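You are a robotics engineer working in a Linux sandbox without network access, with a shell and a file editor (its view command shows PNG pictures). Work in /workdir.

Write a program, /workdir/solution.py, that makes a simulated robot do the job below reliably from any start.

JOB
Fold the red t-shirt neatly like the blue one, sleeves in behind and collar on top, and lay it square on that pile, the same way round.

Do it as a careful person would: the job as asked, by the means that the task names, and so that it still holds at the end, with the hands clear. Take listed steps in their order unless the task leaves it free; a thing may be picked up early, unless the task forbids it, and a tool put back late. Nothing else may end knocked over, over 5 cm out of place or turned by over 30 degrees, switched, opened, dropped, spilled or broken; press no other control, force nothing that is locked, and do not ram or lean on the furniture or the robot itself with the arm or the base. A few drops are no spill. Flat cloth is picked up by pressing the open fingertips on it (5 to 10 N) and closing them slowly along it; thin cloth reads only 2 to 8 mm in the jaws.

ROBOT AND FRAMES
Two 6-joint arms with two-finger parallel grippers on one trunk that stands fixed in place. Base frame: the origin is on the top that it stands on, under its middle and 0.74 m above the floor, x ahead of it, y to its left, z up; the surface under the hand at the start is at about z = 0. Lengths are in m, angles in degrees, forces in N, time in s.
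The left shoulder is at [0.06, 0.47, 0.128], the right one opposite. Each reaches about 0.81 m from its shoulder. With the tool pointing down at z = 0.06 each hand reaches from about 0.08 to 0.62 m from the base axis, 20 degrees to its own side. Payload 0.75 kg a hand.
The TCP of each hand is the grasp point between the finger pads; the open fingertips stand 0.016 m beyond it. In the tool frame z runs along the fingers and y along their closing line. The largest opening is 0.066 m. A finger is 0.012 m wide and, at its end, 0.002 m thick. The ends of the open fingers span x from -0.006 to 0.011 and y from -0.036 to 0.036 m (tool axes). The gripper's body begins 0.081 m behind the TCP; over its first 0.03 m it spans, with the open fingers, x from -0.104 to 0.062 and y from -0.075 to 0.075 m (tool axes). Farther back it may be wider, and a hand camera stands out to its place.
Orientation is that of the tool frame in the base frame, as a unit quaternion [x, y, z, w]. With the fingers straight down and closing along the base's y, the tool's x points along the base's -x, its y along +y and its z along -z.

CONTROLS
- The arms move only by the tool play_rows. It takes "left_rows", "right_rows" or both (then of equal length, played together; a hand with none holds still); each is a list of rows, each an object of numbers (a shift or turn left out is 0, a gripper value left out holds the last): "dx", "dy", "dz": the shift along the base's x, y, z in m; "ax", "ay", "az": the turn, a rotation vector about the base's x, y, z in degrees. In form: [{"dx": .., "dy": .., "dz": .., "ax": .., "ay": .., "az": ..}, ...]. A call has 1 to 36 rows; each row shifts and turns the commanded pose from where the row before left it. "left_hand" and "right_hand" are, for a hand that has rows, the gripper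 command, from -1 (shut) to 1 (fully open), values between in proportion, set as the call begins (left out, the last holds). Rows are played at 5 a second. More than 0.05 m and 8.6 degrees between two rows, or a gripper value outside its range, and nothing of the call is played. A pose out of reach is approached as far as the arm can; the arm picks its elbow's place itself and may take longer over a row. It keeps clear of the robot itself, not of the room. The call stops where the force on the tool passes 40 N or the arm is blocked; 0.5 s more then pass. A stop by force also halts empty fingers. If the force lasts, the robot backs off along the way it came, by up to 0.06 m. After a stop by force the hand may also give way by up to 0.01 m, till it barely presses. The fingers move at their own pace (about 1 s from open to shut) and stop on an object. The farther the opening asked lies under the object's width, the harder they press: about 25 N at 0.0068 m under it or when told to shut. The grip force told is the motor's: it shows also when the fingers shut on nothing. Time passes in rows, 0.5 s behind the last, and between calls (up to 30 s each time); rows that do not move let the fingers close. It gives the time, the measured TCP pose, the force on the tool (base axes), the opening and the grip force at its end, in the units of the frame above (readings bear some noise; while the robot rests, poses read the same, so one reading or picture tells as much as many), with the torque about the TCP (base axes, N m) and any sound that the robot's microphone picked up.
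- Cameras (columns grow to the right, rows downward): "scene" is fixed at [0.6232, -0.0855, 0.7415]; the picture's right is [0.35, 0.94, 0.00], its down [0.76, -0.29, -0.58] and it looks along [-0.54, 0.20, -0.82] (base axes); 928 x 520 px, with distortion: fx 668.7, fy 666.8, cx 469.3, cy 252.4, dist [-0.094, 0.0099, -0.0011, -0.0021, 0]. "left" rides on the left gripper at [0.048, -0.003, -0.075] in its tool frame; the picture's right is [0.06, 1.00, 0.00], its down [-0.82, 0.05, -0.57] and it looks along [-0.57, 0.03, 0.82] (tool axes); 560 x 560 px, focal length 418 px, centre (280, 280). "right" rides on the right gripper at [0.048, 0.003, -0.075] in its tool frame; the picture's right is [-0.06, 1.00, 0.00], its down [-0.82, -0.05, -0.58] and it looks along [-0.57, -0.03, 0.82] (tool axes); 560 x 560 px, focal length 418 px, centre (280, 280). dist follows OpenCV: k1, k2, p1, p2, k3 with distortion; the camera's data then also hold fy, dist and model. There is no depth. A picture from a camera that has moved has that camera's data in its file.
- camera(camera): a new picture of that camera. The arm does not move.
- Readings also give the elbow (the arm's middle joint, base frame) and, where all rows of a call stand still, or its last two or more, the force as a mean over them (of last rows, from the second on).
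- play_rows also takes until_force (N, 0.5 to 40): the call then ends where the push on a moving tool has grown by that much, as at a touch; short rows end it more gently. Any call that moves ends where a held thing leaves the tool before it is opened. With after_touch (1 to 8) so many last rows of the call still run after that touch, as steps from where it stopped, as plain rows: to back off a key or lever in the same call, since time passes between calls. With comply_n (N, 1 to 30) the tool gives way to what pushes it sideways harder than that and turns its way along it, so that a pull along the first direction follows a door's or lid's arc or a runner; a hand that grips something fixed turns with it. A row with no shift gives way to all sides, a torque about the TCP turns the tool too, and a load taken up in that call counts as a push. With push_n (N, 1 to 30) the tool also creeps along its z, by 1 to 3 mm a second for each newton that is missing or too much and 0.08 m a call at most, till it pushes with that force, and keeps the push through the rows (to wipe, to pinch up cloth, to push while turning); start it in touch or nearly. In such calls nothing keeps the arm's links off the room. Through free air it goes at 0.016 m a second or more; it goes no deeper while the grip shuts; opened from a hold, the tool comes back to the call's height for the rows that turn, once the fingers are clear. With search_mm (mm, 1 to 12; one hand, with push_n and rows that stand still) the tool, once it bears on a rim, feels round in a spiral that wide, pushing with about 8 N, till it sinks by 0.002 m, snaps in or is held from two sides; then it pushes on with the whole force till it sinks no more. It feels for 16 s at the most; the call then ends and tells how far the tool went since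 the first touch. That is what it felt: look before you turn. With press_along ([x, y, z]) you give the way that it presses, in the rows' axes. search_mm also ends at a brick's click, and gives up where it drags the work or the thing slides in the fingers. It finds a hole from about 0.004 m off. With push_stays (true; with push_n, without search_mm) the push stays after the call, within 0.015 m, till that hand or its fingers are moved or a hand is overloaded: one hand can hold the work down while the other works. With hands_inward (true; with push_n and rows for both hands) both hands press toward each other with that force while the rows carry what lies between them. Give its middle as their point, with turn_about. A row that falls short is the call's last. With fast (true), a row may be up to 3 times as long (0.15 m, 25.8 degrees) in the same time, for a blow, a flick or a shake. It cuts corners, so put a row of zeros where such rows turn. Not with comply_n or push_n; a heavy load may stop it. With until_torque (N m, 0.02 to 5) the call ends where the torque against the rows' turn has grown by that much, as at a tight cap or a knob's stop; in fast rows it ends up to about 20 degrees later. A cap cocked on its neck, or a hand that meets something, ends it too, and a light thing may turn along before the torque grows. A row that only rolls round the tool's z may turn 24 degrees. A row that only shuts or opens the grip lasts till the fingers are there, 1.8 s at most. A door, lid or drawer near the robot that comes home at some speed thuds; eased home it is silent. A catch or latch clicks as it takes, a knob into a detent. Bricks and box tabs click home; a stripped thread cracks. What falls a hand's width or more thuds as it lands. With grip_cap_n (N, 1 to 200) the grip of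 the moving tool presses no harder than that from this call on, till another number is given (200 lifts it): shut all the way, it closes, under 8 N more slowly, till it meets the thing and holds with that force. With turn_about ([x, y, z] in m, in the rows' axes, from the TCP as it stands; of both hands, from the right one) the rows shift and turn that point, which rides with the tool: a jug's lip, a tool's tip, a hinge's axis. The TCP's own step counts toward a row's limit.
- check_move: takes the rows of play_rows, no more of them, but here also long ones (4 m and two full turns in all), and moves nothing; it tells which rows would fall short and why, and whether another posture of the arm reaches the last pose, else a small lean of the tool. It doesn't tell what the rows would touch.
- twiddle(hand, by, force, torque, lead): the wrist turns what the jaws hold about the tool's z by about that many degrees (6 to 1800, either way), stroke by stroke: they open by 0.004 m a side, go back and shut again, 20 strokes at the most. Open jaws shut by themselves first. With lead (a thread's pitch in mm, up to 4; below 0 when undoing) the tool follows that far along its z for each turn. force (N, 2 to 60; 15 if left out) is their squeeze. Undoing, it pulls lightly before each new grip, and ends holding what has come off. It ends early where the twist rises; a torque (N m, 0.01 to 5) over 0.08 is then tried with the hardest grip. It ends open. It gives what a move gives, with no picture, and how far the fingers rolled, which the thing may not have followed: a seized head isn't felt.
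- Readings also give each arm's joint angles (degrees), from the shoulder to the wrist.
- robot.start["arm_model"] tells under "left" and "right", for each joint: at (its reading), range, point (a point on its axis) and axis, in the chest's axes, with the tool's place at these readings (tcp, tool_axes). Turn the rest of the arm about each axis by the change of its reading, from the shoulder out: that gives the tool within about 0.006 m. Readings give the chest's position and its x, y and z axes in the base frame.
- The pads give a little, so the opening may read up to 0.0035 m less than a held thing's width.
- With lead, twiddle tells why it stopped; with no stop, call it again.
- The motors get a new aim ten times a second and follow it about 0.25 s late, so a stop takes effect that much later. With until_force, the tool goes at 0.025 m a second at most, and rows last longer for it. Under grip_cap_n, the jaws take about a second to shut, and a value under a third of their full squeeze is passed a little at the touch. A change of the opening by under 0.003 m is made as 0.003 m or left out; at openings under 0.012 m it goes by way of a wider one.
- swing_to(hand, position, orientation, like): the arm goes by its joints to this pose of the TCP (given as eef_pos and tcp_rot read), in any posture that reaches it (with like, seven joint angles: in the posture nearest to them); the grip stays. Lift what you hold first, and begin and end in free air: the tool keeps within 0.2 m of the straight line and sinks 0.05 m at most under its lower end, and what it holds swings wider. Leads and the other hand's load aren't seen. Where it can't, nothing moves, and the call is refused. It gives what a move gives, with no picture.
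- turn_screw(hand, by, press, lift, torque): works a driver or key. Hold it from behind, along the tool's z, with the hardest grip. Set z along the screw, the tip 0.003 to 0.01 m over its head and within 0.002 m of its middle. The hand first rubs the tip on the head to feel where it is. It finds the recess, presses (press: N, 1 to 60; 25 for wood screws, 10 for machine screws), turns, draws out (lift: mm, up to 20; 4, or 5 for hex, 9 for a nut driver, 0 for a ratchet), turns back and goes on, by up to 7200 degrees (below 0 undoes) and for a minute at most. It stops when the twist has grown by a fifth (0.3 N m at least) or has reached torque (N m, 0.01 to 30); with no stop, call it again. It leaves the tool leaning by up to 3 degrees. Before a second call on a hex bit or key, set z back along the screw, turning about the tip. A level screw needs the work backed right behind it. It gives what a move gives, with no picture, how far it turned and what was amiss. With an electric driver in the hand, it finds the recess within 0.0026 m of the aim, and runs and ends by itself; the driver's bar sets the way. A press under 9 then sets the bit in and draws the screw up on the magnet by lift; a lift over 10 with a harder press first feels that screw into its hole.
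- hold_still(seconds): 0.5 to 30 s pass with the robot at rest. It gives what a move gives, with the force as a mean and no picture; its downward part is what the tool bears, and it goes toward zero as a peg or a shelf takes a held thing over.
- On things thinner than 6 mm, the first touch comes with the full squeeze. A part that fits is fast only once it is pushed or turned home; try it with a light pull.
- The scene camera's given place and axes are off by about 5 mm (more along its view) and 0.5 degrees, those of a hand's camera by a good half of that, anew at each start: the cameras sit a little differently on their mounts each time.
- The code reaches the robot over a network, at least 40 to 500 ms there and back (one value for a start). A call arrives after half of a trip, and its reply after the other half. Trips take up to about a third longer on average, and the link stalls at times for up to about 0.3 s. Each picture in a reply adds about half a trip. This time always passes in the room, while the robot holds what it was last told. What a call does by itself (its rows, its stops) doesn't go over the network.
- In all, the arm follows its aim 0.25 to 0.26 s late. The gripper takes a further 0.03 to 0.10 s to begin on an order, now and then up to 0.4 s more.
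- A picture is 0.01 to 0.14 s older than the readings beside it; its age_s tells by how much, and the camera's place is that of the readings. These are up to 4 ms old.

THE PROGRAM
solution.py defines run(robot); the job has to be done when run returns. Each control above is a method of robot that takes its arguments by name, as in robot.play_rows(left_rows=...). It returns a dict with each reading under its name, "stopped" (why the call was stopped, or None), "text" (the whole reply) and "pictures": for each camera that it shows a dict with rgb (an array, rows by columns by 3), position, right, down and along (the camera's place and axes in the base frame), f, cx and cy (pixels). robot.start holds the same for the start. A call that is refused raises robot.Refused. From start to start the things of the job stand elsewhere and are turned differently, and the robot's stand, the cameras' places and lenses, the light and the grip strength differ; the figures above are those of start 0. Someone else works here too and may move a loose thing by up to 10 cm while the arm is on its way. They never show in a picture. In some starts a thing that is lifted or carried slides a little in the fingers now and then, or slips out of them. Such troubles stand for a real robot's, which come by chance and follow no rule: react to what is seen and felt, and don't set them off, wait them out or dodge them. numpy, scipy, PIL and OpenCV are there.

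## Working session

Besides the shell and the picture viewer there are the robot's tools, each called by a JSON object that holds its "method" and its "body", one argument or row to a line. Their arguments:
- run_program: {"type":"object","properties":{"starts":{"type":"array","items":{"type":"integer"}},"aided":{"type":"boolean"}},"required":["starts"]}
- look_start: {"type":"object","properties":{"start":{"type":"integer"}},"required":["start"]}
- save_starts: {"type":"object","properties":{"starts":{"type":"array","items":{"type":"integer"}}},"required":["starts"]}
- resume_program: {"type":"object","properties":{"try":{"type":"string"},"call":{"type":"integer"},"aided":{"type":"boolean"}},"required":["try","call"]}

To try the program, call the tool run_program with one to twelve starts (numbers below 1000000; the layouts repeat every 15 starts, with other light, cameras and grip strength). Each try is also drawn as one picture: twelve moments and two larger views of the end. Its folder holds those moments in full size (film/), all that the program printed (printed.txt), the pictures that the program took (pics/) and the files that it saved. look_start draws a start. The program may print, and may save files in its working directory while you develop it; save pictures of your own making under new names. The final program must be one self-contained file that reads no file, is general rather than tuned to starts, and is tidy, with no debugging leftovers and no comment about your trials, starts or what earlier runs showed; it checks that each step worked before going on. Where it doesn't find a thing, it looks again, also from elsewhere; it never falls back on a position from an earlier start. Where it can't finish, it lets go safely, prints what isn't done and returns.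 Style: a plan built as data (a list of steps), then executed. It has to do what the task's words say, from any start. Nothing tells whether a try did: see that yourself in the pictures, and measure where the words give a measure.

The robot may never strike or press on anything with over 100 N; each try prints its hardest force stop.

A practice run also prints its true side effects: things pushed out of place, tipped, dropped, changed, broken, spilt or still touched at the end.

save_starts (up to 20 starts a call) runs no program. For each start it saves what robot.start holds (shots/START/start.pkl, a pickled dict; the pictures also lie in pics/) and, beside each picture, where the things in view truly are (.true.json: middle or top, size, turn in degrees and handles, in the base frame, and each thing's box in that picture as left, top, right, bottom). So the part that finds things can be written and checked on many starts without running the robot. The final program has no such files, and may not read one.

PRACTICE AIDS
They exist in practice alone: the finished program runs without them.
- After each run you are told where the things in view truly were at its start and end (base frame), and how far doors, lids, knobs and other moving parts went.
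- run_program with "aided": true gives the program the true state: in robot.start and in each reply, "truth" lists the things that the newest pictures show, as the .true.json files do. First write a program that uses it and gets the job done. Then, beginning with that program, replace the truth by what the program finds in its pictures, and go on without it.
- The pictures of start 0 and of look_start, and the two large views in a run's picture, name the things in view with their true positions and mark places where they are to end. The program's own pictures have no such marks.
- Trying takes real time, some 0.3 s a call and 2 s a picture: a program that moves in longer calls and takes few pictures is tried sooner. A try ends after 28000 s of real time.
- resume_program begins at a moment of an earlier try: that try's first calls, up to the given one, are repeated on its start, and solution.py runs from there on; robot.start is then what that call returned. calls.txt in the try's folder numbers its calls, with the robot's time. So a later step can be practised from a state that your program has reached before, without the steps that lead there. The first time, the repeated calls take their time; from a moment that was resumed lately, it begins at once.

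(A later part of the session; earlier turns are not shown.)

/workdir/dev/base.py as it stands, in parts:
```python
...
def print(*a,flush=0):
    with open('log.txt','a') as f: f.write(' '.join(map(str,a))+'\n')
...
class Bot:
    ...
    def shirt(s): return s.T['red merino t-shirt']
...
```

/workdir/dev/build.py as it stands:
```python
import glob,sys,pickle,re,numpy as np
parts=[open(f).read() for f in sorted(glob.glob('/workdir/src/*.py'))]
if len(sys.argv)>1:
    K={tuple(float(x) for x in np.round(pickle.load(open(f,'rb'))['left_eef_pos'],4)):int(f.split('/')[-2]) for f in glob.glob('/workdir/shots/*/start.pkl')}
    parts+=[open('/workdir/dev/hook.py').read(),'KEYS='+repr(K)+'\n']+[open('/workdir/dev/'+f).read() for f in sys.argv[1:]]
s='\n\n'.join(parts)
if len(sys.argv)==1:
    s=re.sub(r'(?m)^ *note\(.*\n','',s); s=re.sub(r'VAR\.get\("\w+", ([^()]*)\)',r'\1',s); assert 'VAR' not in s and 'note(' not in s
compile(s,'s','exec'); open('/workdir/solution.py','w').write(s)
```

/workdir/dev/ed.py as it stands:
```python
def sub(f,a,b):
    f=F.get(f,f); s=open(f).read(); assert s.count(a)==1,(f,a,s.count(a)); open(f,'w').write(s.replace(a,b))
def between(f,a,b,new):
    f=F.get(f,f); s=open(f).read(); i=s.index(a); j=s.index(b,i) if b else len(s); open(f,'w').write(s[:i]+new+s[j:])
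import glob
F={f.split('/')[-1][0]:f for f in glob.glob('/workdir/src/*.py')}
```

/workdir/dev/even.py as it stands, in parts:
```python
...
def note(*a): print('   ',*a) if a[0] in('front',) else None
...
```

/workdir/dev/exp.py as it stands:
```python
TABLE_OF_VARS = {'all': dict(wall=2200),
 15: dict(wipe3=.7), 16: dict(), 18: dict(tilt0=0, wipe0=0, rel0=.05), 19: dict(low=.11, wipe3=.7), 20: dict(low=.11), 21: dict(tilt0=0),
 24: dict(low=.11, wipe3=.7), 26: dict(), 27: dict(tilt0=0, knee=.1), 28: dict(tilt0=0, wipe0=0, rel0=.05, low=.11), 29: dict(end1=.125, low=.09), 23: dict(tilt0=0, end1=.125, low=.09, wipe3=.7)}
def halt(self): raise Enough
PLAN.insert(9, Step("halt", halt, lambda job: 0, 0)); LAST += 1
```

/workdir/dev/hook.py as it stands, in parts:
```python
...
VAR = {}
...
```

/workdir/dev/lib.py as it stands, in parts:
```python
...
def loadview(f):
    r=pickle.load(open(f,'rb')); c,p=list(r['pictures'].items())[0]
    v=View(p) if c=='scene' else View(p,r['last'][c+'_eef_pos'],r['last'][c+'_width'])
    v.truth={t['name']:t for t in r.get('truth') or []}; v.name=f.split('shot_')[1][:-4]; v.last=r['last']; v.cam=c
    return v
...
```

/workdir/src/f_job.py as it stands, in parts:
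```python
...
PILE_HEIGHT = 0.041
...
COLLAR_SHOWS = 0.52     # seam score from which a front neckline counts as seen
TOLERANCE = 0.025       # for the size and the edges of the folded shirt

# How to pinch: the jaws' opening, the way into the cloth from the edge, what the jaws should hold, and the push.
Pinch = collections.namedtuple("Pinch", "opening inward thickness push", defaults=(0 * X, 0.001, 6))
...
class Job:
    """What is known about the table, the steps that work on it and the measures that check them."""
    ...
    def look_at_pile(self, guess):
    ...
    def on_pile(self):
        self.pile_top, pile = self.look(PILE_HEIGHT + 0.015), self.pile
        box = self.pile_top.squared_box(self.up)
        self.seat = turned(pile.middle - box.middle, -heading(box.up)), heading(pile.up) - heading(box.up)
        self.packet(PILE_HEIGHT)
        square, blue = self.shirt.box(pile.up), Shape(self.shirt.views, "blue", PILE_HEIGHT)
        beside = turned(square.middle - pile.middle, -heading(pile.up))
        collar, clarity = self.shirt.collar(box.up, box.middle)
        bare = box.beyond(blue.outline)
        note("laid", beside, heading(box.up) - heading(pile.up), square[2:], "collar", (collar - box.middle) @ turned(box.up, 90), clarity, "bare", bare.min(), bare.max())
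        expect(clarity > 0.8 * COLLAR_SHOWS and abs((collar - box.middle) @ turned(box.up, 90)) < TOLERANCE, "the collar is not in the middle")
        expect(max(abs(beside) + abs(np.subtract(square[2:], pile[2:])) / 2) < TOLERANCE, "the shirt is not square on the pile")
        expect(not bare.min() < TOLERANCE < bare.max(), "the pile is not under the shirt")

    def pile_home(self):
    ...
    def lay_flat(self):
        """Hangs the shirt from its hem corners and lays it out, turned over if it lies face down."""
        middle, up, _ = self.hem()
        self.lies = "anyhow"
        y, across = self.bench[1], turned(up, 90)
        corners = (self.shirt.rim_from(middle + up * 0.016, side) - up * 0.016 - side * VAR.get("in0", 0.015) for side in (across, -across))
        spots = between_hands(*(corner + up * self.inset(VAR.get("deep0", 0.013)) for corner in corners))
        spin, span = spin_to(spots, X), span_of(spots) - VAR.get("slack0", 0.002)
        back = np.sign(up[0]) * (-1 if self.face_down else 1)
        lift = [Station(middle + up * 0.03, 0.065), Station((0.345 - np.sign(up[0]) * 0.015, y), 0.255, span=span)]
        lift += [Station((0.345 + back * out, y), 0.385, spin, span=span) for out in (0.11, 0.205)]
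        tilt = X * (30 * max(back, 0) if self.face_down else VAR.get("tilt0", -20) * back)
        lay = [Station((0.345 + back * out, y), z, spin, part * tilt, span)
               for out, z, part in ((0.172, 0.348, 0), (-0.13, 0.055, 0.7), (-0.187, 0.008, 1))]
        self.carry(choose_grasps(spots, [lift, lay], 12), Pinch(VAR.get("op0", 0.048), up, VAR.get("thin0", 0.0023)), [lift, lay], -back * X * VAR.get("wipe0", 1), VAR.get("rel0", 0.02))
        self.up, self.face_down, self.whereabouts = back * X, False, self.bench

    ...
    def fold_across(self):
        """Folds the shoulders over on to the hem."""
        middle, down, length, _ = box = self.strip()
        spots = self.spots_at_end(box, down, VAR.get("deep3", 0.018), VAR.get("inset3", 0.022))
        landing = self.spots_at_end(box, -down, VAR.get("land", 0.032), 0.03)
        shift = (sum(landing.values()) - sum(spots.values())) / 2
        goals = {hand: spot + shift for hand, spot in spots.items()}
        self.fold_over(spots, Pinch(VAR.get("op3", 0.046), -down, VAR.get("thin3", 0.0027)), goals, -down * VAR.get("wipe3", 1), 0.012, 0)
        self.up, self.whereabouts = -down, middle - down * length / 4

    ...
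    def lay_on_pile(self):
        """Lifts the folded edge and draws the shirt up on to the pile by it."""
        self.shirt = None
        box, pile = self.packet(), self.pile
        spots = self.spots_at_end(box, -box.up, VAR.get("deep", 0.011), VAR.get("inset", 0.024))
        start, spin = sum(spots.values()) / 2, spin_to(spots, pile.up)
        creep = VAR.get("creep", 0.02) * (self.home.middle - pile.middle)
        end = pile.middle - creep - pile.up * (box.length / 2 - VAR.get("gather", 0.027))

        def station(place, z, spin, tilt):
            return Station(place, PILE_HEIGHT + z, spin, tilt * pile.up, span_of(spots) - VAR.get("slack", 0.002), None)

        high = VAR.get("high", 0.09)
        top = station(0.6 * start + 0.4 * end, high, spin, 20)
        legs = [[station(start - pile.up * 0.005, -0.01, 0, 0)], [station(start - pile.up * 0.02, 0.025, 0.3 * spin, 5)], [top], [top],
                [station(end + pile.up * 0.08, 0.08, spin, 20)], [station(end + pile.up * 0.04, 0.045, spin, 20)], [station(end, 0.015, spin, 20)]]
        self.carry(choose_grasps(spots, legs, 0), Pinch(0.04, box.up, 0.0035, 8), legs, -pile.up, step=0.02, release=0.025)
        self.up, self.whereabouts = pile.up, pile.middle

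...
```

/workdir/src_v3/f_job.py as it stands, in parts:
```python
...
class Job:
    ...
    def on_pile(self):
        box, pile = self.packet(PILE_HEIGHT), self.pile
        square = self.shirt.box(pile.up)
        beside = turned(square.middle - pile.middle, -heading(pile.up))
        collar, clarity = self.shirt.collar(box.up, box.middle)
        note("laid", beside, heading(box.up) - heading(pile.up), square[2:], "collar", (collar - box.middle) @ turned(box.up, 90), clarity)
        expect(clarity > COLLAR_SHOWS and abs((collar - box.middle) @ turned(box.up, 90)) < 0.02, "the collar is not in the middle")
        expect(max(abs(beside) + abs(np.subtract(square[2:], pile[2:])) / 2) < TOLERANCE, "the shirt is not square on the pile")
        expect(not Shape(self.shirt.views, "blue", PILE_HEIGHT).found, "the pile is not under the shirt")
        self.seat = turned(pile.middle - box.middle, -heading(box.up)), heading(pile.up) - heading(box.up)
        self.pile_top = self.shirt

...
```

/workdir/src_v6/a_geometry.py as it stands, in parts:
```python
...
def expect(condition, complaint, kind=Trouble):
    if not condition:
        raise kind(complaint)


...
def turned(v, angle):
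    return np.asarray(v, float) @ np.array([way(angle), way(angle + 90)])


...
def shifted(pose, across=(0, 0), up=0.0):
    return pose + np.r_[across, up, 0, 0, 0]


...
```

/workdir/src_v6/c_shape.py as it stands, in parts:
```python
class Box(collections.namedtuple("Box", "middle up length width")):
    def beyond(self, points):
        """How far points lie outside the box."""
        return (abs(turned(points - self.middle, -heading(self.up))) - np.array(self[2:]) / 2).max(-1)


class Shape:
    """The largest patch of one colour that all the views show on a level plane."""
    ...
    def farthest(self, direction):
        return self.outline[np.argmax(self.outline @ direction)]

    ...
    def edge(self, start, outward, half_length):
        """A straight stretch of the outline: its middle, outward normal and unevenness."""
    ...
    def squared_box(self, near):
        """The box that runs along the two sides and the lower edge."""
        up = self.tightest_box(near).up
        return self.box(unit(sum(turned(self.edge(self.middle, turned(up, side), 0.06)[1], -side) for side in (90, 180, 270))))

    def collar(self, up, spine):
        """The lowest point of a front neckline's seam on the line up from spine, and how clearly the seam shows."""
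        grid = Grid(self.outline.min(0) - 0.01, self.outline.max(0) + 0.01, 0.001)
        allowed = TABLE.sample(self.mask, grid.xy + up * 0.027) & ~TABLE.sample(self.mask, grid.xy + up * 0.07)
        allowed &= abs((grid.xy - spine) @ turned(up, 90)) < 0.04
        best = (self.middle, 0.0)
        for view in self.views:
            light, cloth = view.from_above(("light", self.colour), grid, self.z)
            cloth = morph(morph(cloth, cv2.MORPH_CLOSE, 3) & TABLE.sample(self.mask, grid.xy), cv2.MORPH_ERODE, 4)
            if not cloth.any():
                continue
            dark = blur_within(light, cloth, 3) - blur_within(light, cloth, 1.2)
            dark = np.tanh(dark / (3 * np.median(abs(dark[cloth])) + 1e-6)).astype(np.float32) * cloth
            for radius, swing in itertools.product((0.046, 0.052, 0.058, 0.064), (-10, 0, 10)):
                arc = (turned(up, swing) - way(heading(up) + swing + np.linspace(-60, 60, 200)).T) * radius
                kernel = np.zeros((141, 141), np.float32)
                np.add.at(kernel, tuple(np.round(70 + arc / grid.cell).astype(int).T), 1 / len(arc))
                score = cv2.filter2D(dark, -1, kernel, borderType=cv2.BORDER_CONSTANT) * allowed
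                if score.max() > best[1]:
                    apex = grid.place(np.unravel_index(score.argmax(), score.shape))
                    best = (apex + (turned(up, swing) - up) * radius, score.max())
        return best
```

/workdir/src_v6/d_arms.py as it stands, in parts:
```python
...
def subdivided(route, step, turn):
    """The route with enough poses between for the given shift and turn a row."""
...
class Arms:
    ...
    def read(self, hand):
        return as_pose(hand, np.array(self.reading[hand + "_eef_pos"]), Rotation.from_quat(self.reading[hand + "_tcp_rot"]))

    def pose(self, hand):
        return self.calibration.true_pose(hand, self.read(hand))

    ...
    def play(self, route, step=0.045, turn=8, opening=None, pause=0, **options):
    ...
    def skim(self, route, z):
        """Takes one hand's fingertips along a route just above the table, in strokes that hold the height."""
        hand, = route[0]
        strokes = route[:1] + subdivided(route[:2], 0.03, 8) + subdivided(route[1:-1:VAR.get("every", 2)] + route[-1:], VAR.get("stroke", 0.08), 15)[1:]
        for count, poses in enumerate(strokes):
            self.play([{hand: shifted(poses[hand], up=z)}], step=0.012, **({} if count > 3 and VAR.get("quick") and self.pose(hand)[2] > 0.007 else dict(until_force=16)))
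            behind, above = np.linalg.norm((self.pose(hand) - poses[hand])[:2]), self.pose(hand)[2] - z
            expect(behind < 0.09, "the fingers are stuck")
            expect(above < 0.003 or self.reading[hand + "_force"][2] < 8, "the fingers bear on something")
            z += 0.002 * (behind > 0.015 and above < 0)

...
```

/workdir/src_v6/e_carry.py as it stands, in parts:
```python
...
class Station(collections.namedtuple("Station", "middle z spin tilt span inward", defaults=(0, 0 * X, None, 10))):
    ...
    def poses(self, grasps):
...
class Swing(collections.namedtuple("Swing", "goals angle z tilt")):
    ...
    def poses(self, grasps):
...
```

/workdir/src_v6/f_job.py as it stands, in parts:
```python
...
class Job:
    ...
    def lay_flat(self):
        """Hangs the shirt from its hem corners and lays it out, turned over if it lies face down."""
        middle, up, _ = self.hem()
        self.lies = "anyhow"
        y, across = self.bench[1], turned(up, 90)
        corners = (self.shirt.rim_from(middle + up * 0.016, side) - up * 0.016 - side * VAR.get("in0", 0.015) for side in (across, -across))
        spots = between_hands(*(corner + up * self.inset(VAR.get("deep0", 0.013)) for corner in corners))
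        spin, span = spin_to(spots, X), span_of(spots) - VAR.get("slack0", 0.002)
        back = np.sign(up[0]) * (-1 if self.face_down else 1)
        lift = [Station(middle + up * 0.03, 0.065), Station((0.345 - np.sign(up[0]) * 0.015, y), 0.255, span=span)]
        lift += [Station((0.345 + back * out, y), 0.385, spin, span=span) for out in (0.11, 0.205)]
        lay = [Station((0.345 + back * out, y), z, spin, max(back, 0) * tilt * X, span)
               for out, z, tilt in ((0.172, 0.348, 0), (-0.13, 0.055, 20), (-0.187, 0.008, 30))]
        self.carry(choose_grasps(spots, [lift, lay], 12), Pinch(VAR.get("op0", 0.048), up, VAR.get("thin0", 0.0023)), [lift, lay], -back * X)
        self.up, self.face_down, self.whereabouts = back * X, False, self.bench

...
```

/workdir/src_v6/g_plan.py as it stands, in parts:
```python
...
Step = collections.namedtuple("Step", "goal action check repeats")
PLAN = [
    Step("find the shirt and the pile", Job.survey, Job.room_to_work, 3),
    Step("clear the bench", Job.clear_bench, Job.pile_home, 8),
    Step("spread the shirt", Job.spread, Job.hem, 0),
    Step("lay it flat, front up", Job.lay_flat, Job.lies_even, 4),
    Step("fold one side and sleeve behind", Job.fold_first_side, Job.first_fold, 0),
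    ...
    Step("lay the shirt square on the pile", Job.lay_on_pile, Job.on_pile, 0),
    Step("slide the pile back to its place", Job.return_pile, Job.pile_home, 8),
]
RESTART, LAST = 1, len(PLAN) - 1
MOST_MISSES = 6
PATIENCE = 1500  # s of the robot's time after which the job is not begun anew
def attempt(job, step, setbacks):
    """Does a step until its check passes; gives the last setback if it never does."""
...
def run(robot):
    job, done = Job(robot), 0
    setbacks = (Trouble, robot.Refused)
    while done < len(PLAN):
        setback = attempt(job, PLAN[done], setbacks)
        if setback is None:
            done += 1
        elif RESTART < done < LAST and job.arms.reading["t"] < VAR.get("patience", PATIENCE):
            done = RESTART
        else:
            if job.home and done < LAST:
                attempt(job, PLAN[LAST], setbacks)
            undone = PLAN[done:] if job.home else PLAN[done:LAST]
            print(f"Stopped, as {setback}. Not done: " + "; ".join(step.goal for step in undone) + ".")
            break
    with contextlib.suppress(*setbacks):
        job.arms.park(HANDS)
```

```bash
cd /workdir && cat dev/hook.py dev/stick.py dev/sum.py dev/fake.py dev/lib.py; ls; ls runs* | tail -30
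```

```text
# ---- development hook
import pickle, time, traceback, collections
VAR = {}
TAG = ['start']; T0 = time.time()
np.set_printoptions(precision=3, suppress=True, linewidth=200, legacy='1.25')
def _f(a):
    if isinstance(a, (float, np.floating)): return '%.3f' % a
    if isinstance(a, (list, tuple)): return '(' + ' '.join(map(_f, a)) + ')'
    return str(a)
def note(*a):
    if a == ('',) * len(a) if all(isinstance(x, str) for x in a) else False: return
    with open('log.txt', 'a') as f: f.write('[%d] %s ' % (time.time() - T0, TAG[0]) + ' '.join(map(_f, a)) + '\n')
class Spy:
    def __init__(s, r):
        s.r = r; s.start = r.start; s.Refused = r.Refused; s.last = r.start; s.n = 0; s.truth = {}; s.keep(r.start)
    def keep(s, r):
        for t in r.get('truth') or []: s.truth[t['name']] = t
    def play_rows(s, **k):
        if time.time() - T0 > VAR.get('wall', 1e9): raise Enough
        s.n += 1; before = s.last; r = s.last = s.r.play_rows(**k)
        o = []
        for h in HANDS:
            if h + '_rows' in k:
                g = np.array(before[h + '_eef_pos']) + np.sum([[x['dx'], x['dy'], x['dz']] for x in k[h + '_rows']], 0)
                p = as_pose(h, np.array(r[h + '_eef_pos']), Rotation.from_quat(r[h + '_tcp_rot']))
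                o += [h[0], p[:3], p[3:].round().astype(int), 'e', ((r[h + '_eef_pos'] - g) * 1000).round().astype(int), 'F', np.round(r[h + '_force']).astype(int), 'w%.1f' % (1000 * r[h + '_width'])]
        note('#%d t%.0f' % (s.n, r['t']), *o, r['stopped'] or '', *[l for l in r['text'].split('\n') if 'reach' in l or 'sound' in l])
        return r
    def camera(s, camera):
        s.n += 1; r = s.r.camera(camera=camera); s.keep(r)
        near = camera != 'scene' and s.last[camera + '_eef_pos'][2] < .3
        pickle.dump(dict(r, last={k: v for k, v in s.last.items() if k != 'pictures'}), open(f'shot_{s.n:03d}_{camera}_{"near" * bool(near)}{TAG[0]}.pkl', 'wb'))
        if camera == 'right' and not near and s.truth: note('#%d truth' % s.n, {k: v for k, v in s.truth.get('red merino t-shirt', {}).items() if k not in ('name', 'box', 'centre')})
        if camera == 'right' and not near and s.truth and 'pile' in TAG[0]: note('slabs', [(np.array(t['centre'][:2]), t.get('yaw')) for n, t in s.truth.items() if n.startswith('folded')])
        return r
_run = run
def run(robot):
    key = tuple(np.round(robot.start['left_eef_pos'], 4)); s = KEYS.get(key)
    VAR.update(TABLE_OF_VARS.get('all', {})); VAR.update(TABLE_OF_VARS.get(s, {})); note('start', s, VAR)
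    spy = Spy(robot)
    try: _run(spy)
    except Enough: print('enough')
    except Exception as e: note('CRASH', traceback.format_exc()); print('CRASH', repr(e)[:100])
    TAG[0] = 'end'; spy.camera('scene')
class Enough(BaseException): pass
from lib import *
def shape(D,tag,k):
    G=[]
    for f in sorted(glob.glob(f'{D}/shot_*_left_{tag}.pkl')):
        g=glob.glob(f'{D}/shot_%03d_right_{tag}.pkl'%(int(f.split('shot_')[1].split('_')[0])+1))
        if g: G.append([f]+g)
    return [loadview(f) for f in G[k]] if len(G)>k else None
def stick(S):
    box=S.squared_box(X); o=[]
    for a in (90,180,270):
        d=turned(box.up,a); p=S.edge(box.middle,d,.06)[0]; o.append(1000*(S.farthest(d)-p)@d)
    c,cl=S.collar(box.up,box.middle)
    return '%s %3.0fx%3.0f f%.2f c%3.0f %.2f'%(np.round(o).astype(int),1000*box.length,1000*box.width,S.area/box.length/box.width,1000*(c-box.middle)@turned(box.up,90),cl)
for run in sys.argv[1:]:
  for D in sorted(glob.glob(f'/workdir/runs/{int(run):03d}_*')):
    o=[]
    for tag,k,z in (('foldacross',0,.015),('slideaside',0,.015),('layonpile',1,.056)):
        v=shape(D,tag,k)
        if v: register(v); o.append(stick(Shape(v,'red',z)))
    print(D[-11:],' | '.join(o),flush=True)
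import glob,sys,re
run=int(sys.argv[1]); keys=sys.argv[2].split(',')
for D in sorted(glob.glob(f'/workdir/runs/{run:03d}_*')):
    if len(sys.argv)>3 and D.split('start')[1] not in sys.argv[3].split(','): continue
    L=open(D+'/log.txt').read().split('\n'); print('==',D.split('start')[1],re.sub(r"'wall': \d+,? ?|'",'',L[0][L[0].index('{'):]))
    last=None
    for l in L:
        w=l.split()
        if len(w)>2 and w[1]=='clearbench' and last and 'all' not in keys: break
        if len(w)>2 and w[2] in keys:
            t=re.sub(r'\s+',' ',' '.join(w[2:])).replace('0.','.')
            if t!=last: print('  ',w[1][:7],t[:150])
            last=t
# dry run: ideal arm, pictures replayed from an earlier try (checks for crashes, reach, clearance)
import sys,glob,pickle,os,numpy as np
os.makedirs('/tmp/fake',exist_ok=True); os.chdir('/tmp/fake'); os.system('rm -f *')
exec(open('/workdir/solution.py').read())
class Fake:
    Refused=KeyboardInterrupt
    def __init__(s,start,pics):
        s.start=pickle.load(open(f'/workdir/shots/{start}/start.pkl','rb')); s.r={k:v for k,v in s.start.items() if k!='pictures'}; s.r['text']=''; s.pics=pics
    def play_rows(s,**k):
        r=s.r=dict(s.r); n=len(k.get('left_rows') or k['right_rows']); worst=[1,0,0,0]
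        for i in range(n):
            for h in HANDS:
                if h+'_rows' in k:
                    x=k[h+'_rows'][i]; d=np.array([x[a] for a in ('dx','dy','dz')]); a=np.array([x[a] for a in ('ax','ay','az')]); m=3 if k.get('fast') else 1
                    assert np.linalg.norm(d)<=.05*m and np.linalg.norm(a)<=8.6*m
                    r[h+'_eef_pos']=r[h+'_eef_pos']+d; r[h+'_tcp_rot']=(Rotation.from_rotvec(a,degrees=True)*Rotation.from_quat(r[h+'_tcp_rot'])).as_quat()
                    if h+'_hand' in k: r[h+'_width']=max(.003,(k[h+'_hand']+1)*.033)
            P={h:as_pose(h,np.array(r[h+'_eef_pos']),Rotation.from_quat(r[h+'_tcp_rot'])) for h in HANDS}; worst[0]=min(worst[0],gap_between(P))
            for h in HANDS:
                w,_,p,ro=posture(h,P[h]); worst[1:]=np.maximum(worst[1:],[np.linalg.norm(w),np.linalg.norm(p)+200*(np.linalg.norm(p)<14),abs(ro)])
        if worst[0]<.012 or worst[1]>.597 or worst[2]>123 or worst[3]>170: print('  !!',TAG[0],np.array(worst),P)
        return r
    def camera(s,camera): return s.pics(s,camera)

YP={0:-.384,1:-.534,2:-.534,3:-.584,4:-.434,5:-.584,6:-.284,7:-.584,8:-.534,9:-.534,10:-.434,11:-.184,12:-.384,13:-.484,14:-.484}
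class FV:
    def __init__(s,P): s.P=P
    def from_above(s,layers,grid=TABLE,z=0):
        def m(p): return cv2.fillPoly(np.zeros(grid.shape,np.uint8),[np.round((np.array(p)-grid.low)/grid.cell).astype(np.int32)[:,::-1]],1)>0
        L=dict(red=m(s.P['red']),blue=m(s.P['blue']),clear=np.ones(grid.shape,bool)); L['wood']=~L['blue']&(grid.xy[...,1]<YP[st]+.715)
        return [L[l] for l in layers]
def rect(c,a,b): return np.array(c)+np.array([(-a,-b),(a,-b),(a,b),(-a,b)])/2
def views_of(self,target,hands):
    A=self.arms; A.park([h for h in HANDS if h not in hands])
    A.play([A.raised(hands,.15),{h:view_pose(h,target,len(hands)==2) for h in hands}],step=.07,turn=16,opening=.066,fast=True)
    t=TAG[0]; J=JOB[0]; y=J.bench[1]; n=W[t]=W.get(t,0)+1
    if t=='survey': W['blue']=rect((.335 if st%15 in(1,9) else .385,YP[st%15]),.19,.172); W['red']=np.array([(.1,0),(.01,.11),(-.09,0),(.03,-.11)])+(.36,YP[st%15]+.39)
    if t=='spread': W['red']=rect((.41 if J.up[0]>0 else .34,y),.26,.29) if not(BAD and n<3) else [rect((.4,y),.2,.1),np.array([(.56,y+np.sign(y)*.15),(.4,y-np.sign(y)*.04),(.18,y-np.sign(y)*.15),(.35,y+np.sign(y)*.04)])][n-1]
    if t=='layflat': W['red']=rect((.315 if J.up[0]>0 else .36,y),.38,.29); W['c']=np.array([.45 if J.up[0]>0 else .22,y]); W['cl']=.3 if BAD and n==1 else .8
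    if t=='foldfirstside': W['y']=target[1]; a=J.folded_side[0]; u=J.up[1]; W['red']=np.array([(0,-.19),(.23,-.19),(.23,.03),(.29,.04),(.31,.11),(.1,.19),(0,.17)])*(-a,u)+(.35+a*.125,target[1])
    if t=='foldsecondside': W['red']=rect((.35+J.folded_side[0]*.04,W['y']),.17,.385)
    if t=='turnlengthwise': W['red']=turned(rect((0,0),.385,.17),heading(J.up))+J.whereabouts
    if t in('foldacross','slideaside'): W['red']=turned(rect((0,0),.195,.172),heading(J.up))+J.whereabouts
    if t in('fetchpile','lineuppile') and not np.allclose(target,J.pile.middle): W['blue']=rect(target,.19,.172)
    if t=='layonpile': W['red']=rect(J.whereabouts,.195,.172); W['blue']=rect((0,0),0,0)
    if t=='returnpile': W['red']=rect(target,.2,.172)
    if t in('foldacross','slideaside','layonpile'): W['c']=W['red'].mean(0)
    return [FV(W)]
JOB=[0]; _i=Job.__init__
def init(s,r): _i(s,r); JOB[0]=s; s.arms.calibration.values=pickle.load(open("/workdir/dev/calvals.pk","rb"))[st%15]
Job.__init__=init; Eyes.views_of=views_of; Arms.view=lambda s,c,p=None:FV(W); Shape.has_moved=lambda s,v:False
Shape.collar=lambda s,up,spine:(W.get('c'),W.get('cl') if s.colour=='red' else up[0]); Spy.camera=lambda s,c:0
for a in sys.argv[1:]:
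    BAD=a[-1]=='b'; st=int(a.rstrip('b')); YP[st]=YP[st%15]
    W=dict(red=rect((.36,YP[st]+.39),.2,.2),blue=rect((0,0),0,0)); print('start',a); run(Fake(st,None))
import glob,pickle,sys,time,json
for _f in sorted(glob.glob('/workdir/src/*.py')): exec(compile(open(_f).read(),_f,'exec'))
np.set_printoptions(precision=3,suppress=True,linewidth=170)
def loadview(f):
    r=pickle.load(open(f,'rb')); c,p=list(r['pictures'].items())[0]
    v=View(p) if c=='scene' else View(p,r['last'][c+'_eef_pos'],r['last'][c+'_width'])
    v.truth={t['name']:t for t in r.get('truth') or []}; v.name=f.split('shot_')[1][:-4]; v.last=r['last']; v.cam=c
    return v
def startviews(s):
    S=pickle.load(open(f'/workdir/shots/{s}/start.pkl','rb'))
    return {c:View(p) if c=='scene' else View(p,S[c+'_eef_pos'],S[c+'_width']) for c,p in S['pictures'].items()}
def show(ims,cols,labels=None,flip=True,scale=1):
    o=[]
    for k,i in enumerate(ims):
        i=np.clip(i,0,255).astype(np.uint8)
        if i.ndim==2: i=np.dstack([i]*3)
        i=np.ascontiguousarray(i[::-1,::-1] if flip else i)
        if scale!=1: i=cv2.resize(i,None,fx=scale,fy=scale,interpolation=cv2.INTER_AREA if scale<1 else cv2.INTER_CUBIC)
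        if labels: cv2.putText(i,labels[k],(3,13),0,.45,(255,255,255),1)
        o.append(i)
    while len(o)%cols: o.append(o[0]*0)
    cv2.imwrite('/workdir/pics/m.png',np.vstack([np.hstack(o[i:i+cols]) for i in range(0,len(o),cols)])[...,::-1])
def dot(im,g,xy,col=(0,255,0),r=2):
    p=(np.array(xy)[:2]-g.low)/g.cell; cv2.circle(im,(int(round(p[1])),int(round(p[0]))),r,col,-1)
def note(*a): pass
dev
pics
runs
shots
solution.py
src
src_v1
src_v2
src_v3
src_v4
src_v5
src_v6
start0
020_start24
020_start25
020_start26
020_start28
020_start29
020_start41
021_start15
021_start16
021_start18
021_start19
021_start20
021_start21
021_start24
021_start26
021_start27
021_start28
021_start29
021_start41
022_start15
022_start16
022_start18
022_start19
022_start20
022_start21
022_start23
022_start24
022_start26
022_start27
022_start28
022_start29
```

```bash
cd /workdir/dev && time python3 stick.py 20
```

```text
020_start15 [2 4 2] 177x167 f0.91 c-11 0.73 | [3 3 2] 183x170 f0.89 c -4 0.70 | [1 1 5] 182x174 f0.91 c -2 0.68
020_start17 [3 1 4] 198x178 f0.89 c  6 0.65 | [4 2 4] 201x179 f0.87 c  7 0.65 | [3 1 4] 197x180 f0.89 c  4 0.67
020_start18 [4 1 1] 189x175 f0.91 c-14 0.62 | [3 1 2] 193x177 f0.89 c  0 0.64 | [4 3 4] 192x185 f0.87 c -3 0.73
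020_start19 [4 1 2] 195x171 f0.87 c -8 0.60 | [4 1 3] 190x173 f0.87 c  0 0.65 | [4 2 2] 188x180 f0.89 c-11 0.65
020_start21 [9 3 3] 198x166 f0.86 c -1 0.64 | [12  3  7] 205x168 f0.81 c  5 0.48 | [3 2 3] 197x169 f0.89 c  4 0.75
020_start22 [4 1 2] 193x172 f0.88 c-11 0.67 | [5 2 1] 198x167 f0.88 c -3 0.63 | [5 1 5] 195x181 f0.86 c -4 0.78
020_start24 [6 4 1] 193x175 f0.87 c  2 0.65 | [3 2 2] 188x173 f0.89 c  7 0.58 | [5 2 8] 193x182 f0.86 c  0 0.73
020_start25 [1 2 6] 185x168 f0.91 c-25 0.58 | [2 4 3] 197x167 f0.87 c-18 0.49 | [5 2 7] 193x185 f0.87 c-15 0.76
020_start26 [4 1 3] 191x185 f0.87 c -7 0.53 | [5 2 5] 196x184 f0.86 c  7 0.54 | [5 1 4] 191x190 f0.88 c  7 0.66
020_start28 [5 3 6] 199x185 f0.86 c-12 0.73 | [5 3 4] 204x184 f0.85 c  9 0.67 | [4 0 3] 199x184 f0.88 c -6 0.70
020_start29 [4 3 3] 177x174 f0.90 c -1 0.67 | [6 4 4] 179x174 f0.88 c -1 0.48 | [6 1 2] 192x180 f0.88 c-11 0.65
020_start41 [4 2 3] 196x206 f0.86 c  8 0.65 | [7 2 4] 199x210 f0.84 c  7 0.64
real	0m14.409s
user	0m14.353s
sys	0m0.492s
```

```bash
cd /workdir && cp -r src src_v7 && cat > /tmp/e.py <<'EOF'
exec(open('dev/ed.py').read())
sub('d','''subdivided(route[1:-1:VAR.get("every", 2)] + route[-1:], VAR.get("stroke", 0.08), 15)[1:]''','''subdivided(route[1:-1:2] + route[-1:], 0.08, 15)[1:]''')
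sub('d','''            self.play([{hand: shifted(poses[hand], up=z)}], step=0.012, **({} if count > 3 and VAR.get("quick") and self.pose(hand)[2] > 0.007 else dict(until_force=16)))
''','''            under_way = count > 3 and self.pose(hand)[2] > 0.007
            self.play([{hand: shifted(poses[hand], up=z)}], step=0.012, **({} if under_way else {"until_force": 16}))
''')
sub('f','VAR.get("creep", 0.02)','VAR.get("creep", 0.014)')
sub('f','VAR.get("deep0", 0.013)','VAR.get("deep0", 0.016)')
sub('f','-back * X * VAR.get("wipe0", 1), VAR.get("rel0", 0.02))','-back * X)')
sub('f','-down * VAR.get("wipe3", 1)','-down')
sub('c','''    def collar(self, up, spine):''','''    def overhang(self, box):
        """How far anything sticks out beyond the two sides or the lower edge."""
        sides = [turned(box.up, side) for side in (90, 180, 270)]
        return max((self.farthest(side) - self.edge(box.middle, side, 0.06)[0]) @ side for side in sides)

    def collar(self, up, spine):''')
sub('f','''TOLERANCE = 0.025       # for the size and the edges of the folded shirt
''','''TOLERANCE = 0.025       # for the size and the edges of the folded shirt
OVERHANG = 0.015        # how far anything may stick out of it
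''')
sub('f','''        square, blue = self.shirt.box(pile.up), Shape(self.shirt.views, "blue", PILE_HEIGHT)
''','''        square = self.shirt.box(pile.up)
''')
sub('f','''        bare = box.beyond(blue.outline)
''','')
sub('f',''', clarity, "bare", bare.min(), bare.max())''',''', clarity, "over", self.shirt.overhang(box))''')
sub('f','''        expect(not bare.min() < TOLERANCE < bare.max(), "the pile is not under the shirt")
''','''        expect(self.shirt.overhang(box) < OVERHANG, "something sticks out")
        self.pile_covered()

    def pile_covered(self):
        box = self.pile_top.squared_box(self.pile.up)
        bare = box.beyond(Shape(self.pile_top.views, "blue", PILE_HEIGHT).outline)
        note("bare", bare.min(), bare.max(), box[2:])
        expect(not bare.min() < TOLERANCE < bare.max(), "the shirt does not cover the pile")
''')
s=open(F['f']).read()
s=s.rstrip('\n')+'''

    def inspect(self):
        self.look_at_pile(self.pile.middle)
'''
open(F['f'],'w').write(s)
sub('g','''Job.return_pile, Job.pile_home, 8),
]
RESTART, LAST = 1, len(PLAN) - 1''','''Job.return_pile, Job.pile_home, 8),
    Step("see that the shirt has stayed square on it", Job.inspect, Job.pile_covered, 0),
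]
RESTART, RETURN = 1, len(PLAN) - 2''')
sub('g','RESTART < done < LAST','RESTART < done < RETURN')
sub('g','''            if job.home and done < LAST:
                attempt(job, PLAN[LAST], setbacks)
            undone = PLAN[done:] if job.home else PLAN[done:LAST]
''','''            if job.home and done < RETURN:
                attempt(job, PLAN[RETURN], setbacks)
            undone = [step for step in PLAN[done:] if job.home or step is not PLAN[RETURN]]
''')
EOF
python3 /tmp/e.py && echo "TABLE_OF_VARS = {'all': dict(wall=6500)}" > dev/exp.py && python3 dev/build.py exp.py && time python3 dev/fake.py 15 18 21 24 26 29 3b; tail -5 /tmp/fake/log.txt
```

```text
start 15
start 18
start 21
start 24
  !! slideaside [ 0.011  0.581 66.755  9.758] {'left': array([  0.544,  -0.055,   0.008, -51.514,  26.967, -28.708]), 'right': array([ 0.546, -0.148,  0.011, 28.243,  5.928,  8.85 ])}
start 26
start 29
start 3b
[23] inspect begin
[23] inspect #255 t0 r [ 0.444 -0.604  0.425] [-184   39  -15] e [0 0 0] F [0 0 0] w66.0 
[23] inspect pile ([ 0.386 -0.584] [1. 0.] 0.200 0.182)
[23] inspect bare 0.285 0.285 (0.202 0.174)
[23] inspect #256 t0 r [ 0.328 -0.298  0.326] [-3 11 -1] e [0 0 0] F [0 0 0] w66.0 
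real	0m24.050s
user	0m24.130s
sys	0m0.132s
```

```bash
cd /workdir/dev && cat > bare.py <<'EOF'
from lib import *
for D in sorted(glob.glob(f'/workdir/runs/{int(sys.argv[1]):03d}_*')):
    fs=[f for f in sorted(glob.glob(D+'/shot_*_returnpile.pkl'))]
    o=[]
    for f in fs[-2:]:
        v=[loadview(f)]; S=Shape(v,'red',.056); box=S.squared_box(X); B=Shape(v,'blue',.041); bare=box.beyond(B.outline)
        o.append('%s %.3f %.3f area %.4f size %.3f %.3f'%(S.whole,bare.min(),bare.max(),B.area,*box[2:]))
    print(D[-11:],' | '.join(o))
EOF
python3 bare.py 20
```

```text
020_start15 True 0.003 0.011 area 0.0008 size 0.186 0.180 | True 0.004 0.009 area 0.0002 size 0.186 0.180
020_start17 True 0.335 0.335 area 0.0000 size 0.198 0.179 | True 0.132 0.172 area 0.0008 size 0.199 0.177
020_start18 True 0.334 0.334 area 0.0000 size 0.192 0.190 | True 0.126 0.165 area 0.0008 size 0.194 0.188
020_start19 True 0.273 0.520 area 0.0058 size 0.186 0.186 | True 0.343 0.439 area 0.0019 size 0.185 0.180
020_start21 True 0.444 0.454 area 0.0001 size 0.190 0.166 | True 0.493 0.493 area 0.0000 size 0.193 0.168
020_start22 True 0.289 0.289 area 0.0000 size 0.199 0.194 | True 0.277 0.277 area 0.0000 size 0.200 0.192
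020_start24 False 0.156 0.187 area 0.0005 size 0.212 0.132 | True 0.121 0.157 area 0.0007 size 0.191 0.177
020_start25 False 0.151 0.186 area 0.0007 size 0.201 0.144 | True 0.340 0.340 area 0.0000 size 0.193 0.192
020_start26 True -0.001 0.010 area 0.0010 size 0.184 0.194 | True 0.001 0.009 area 0.0007 size 0.185 0.187
020_start28 True 0.421 0.421 area 0.0000 size 0.198 0.177 | True 0.128 0.166 area 0.0007 size 0.200 0.177
020_start29 True -0.001 0.010 area 0.0008 size 0.198 0.187 | True 0.138 0.183 area 0.0009 size 0.197 0.190
020_start41 
```

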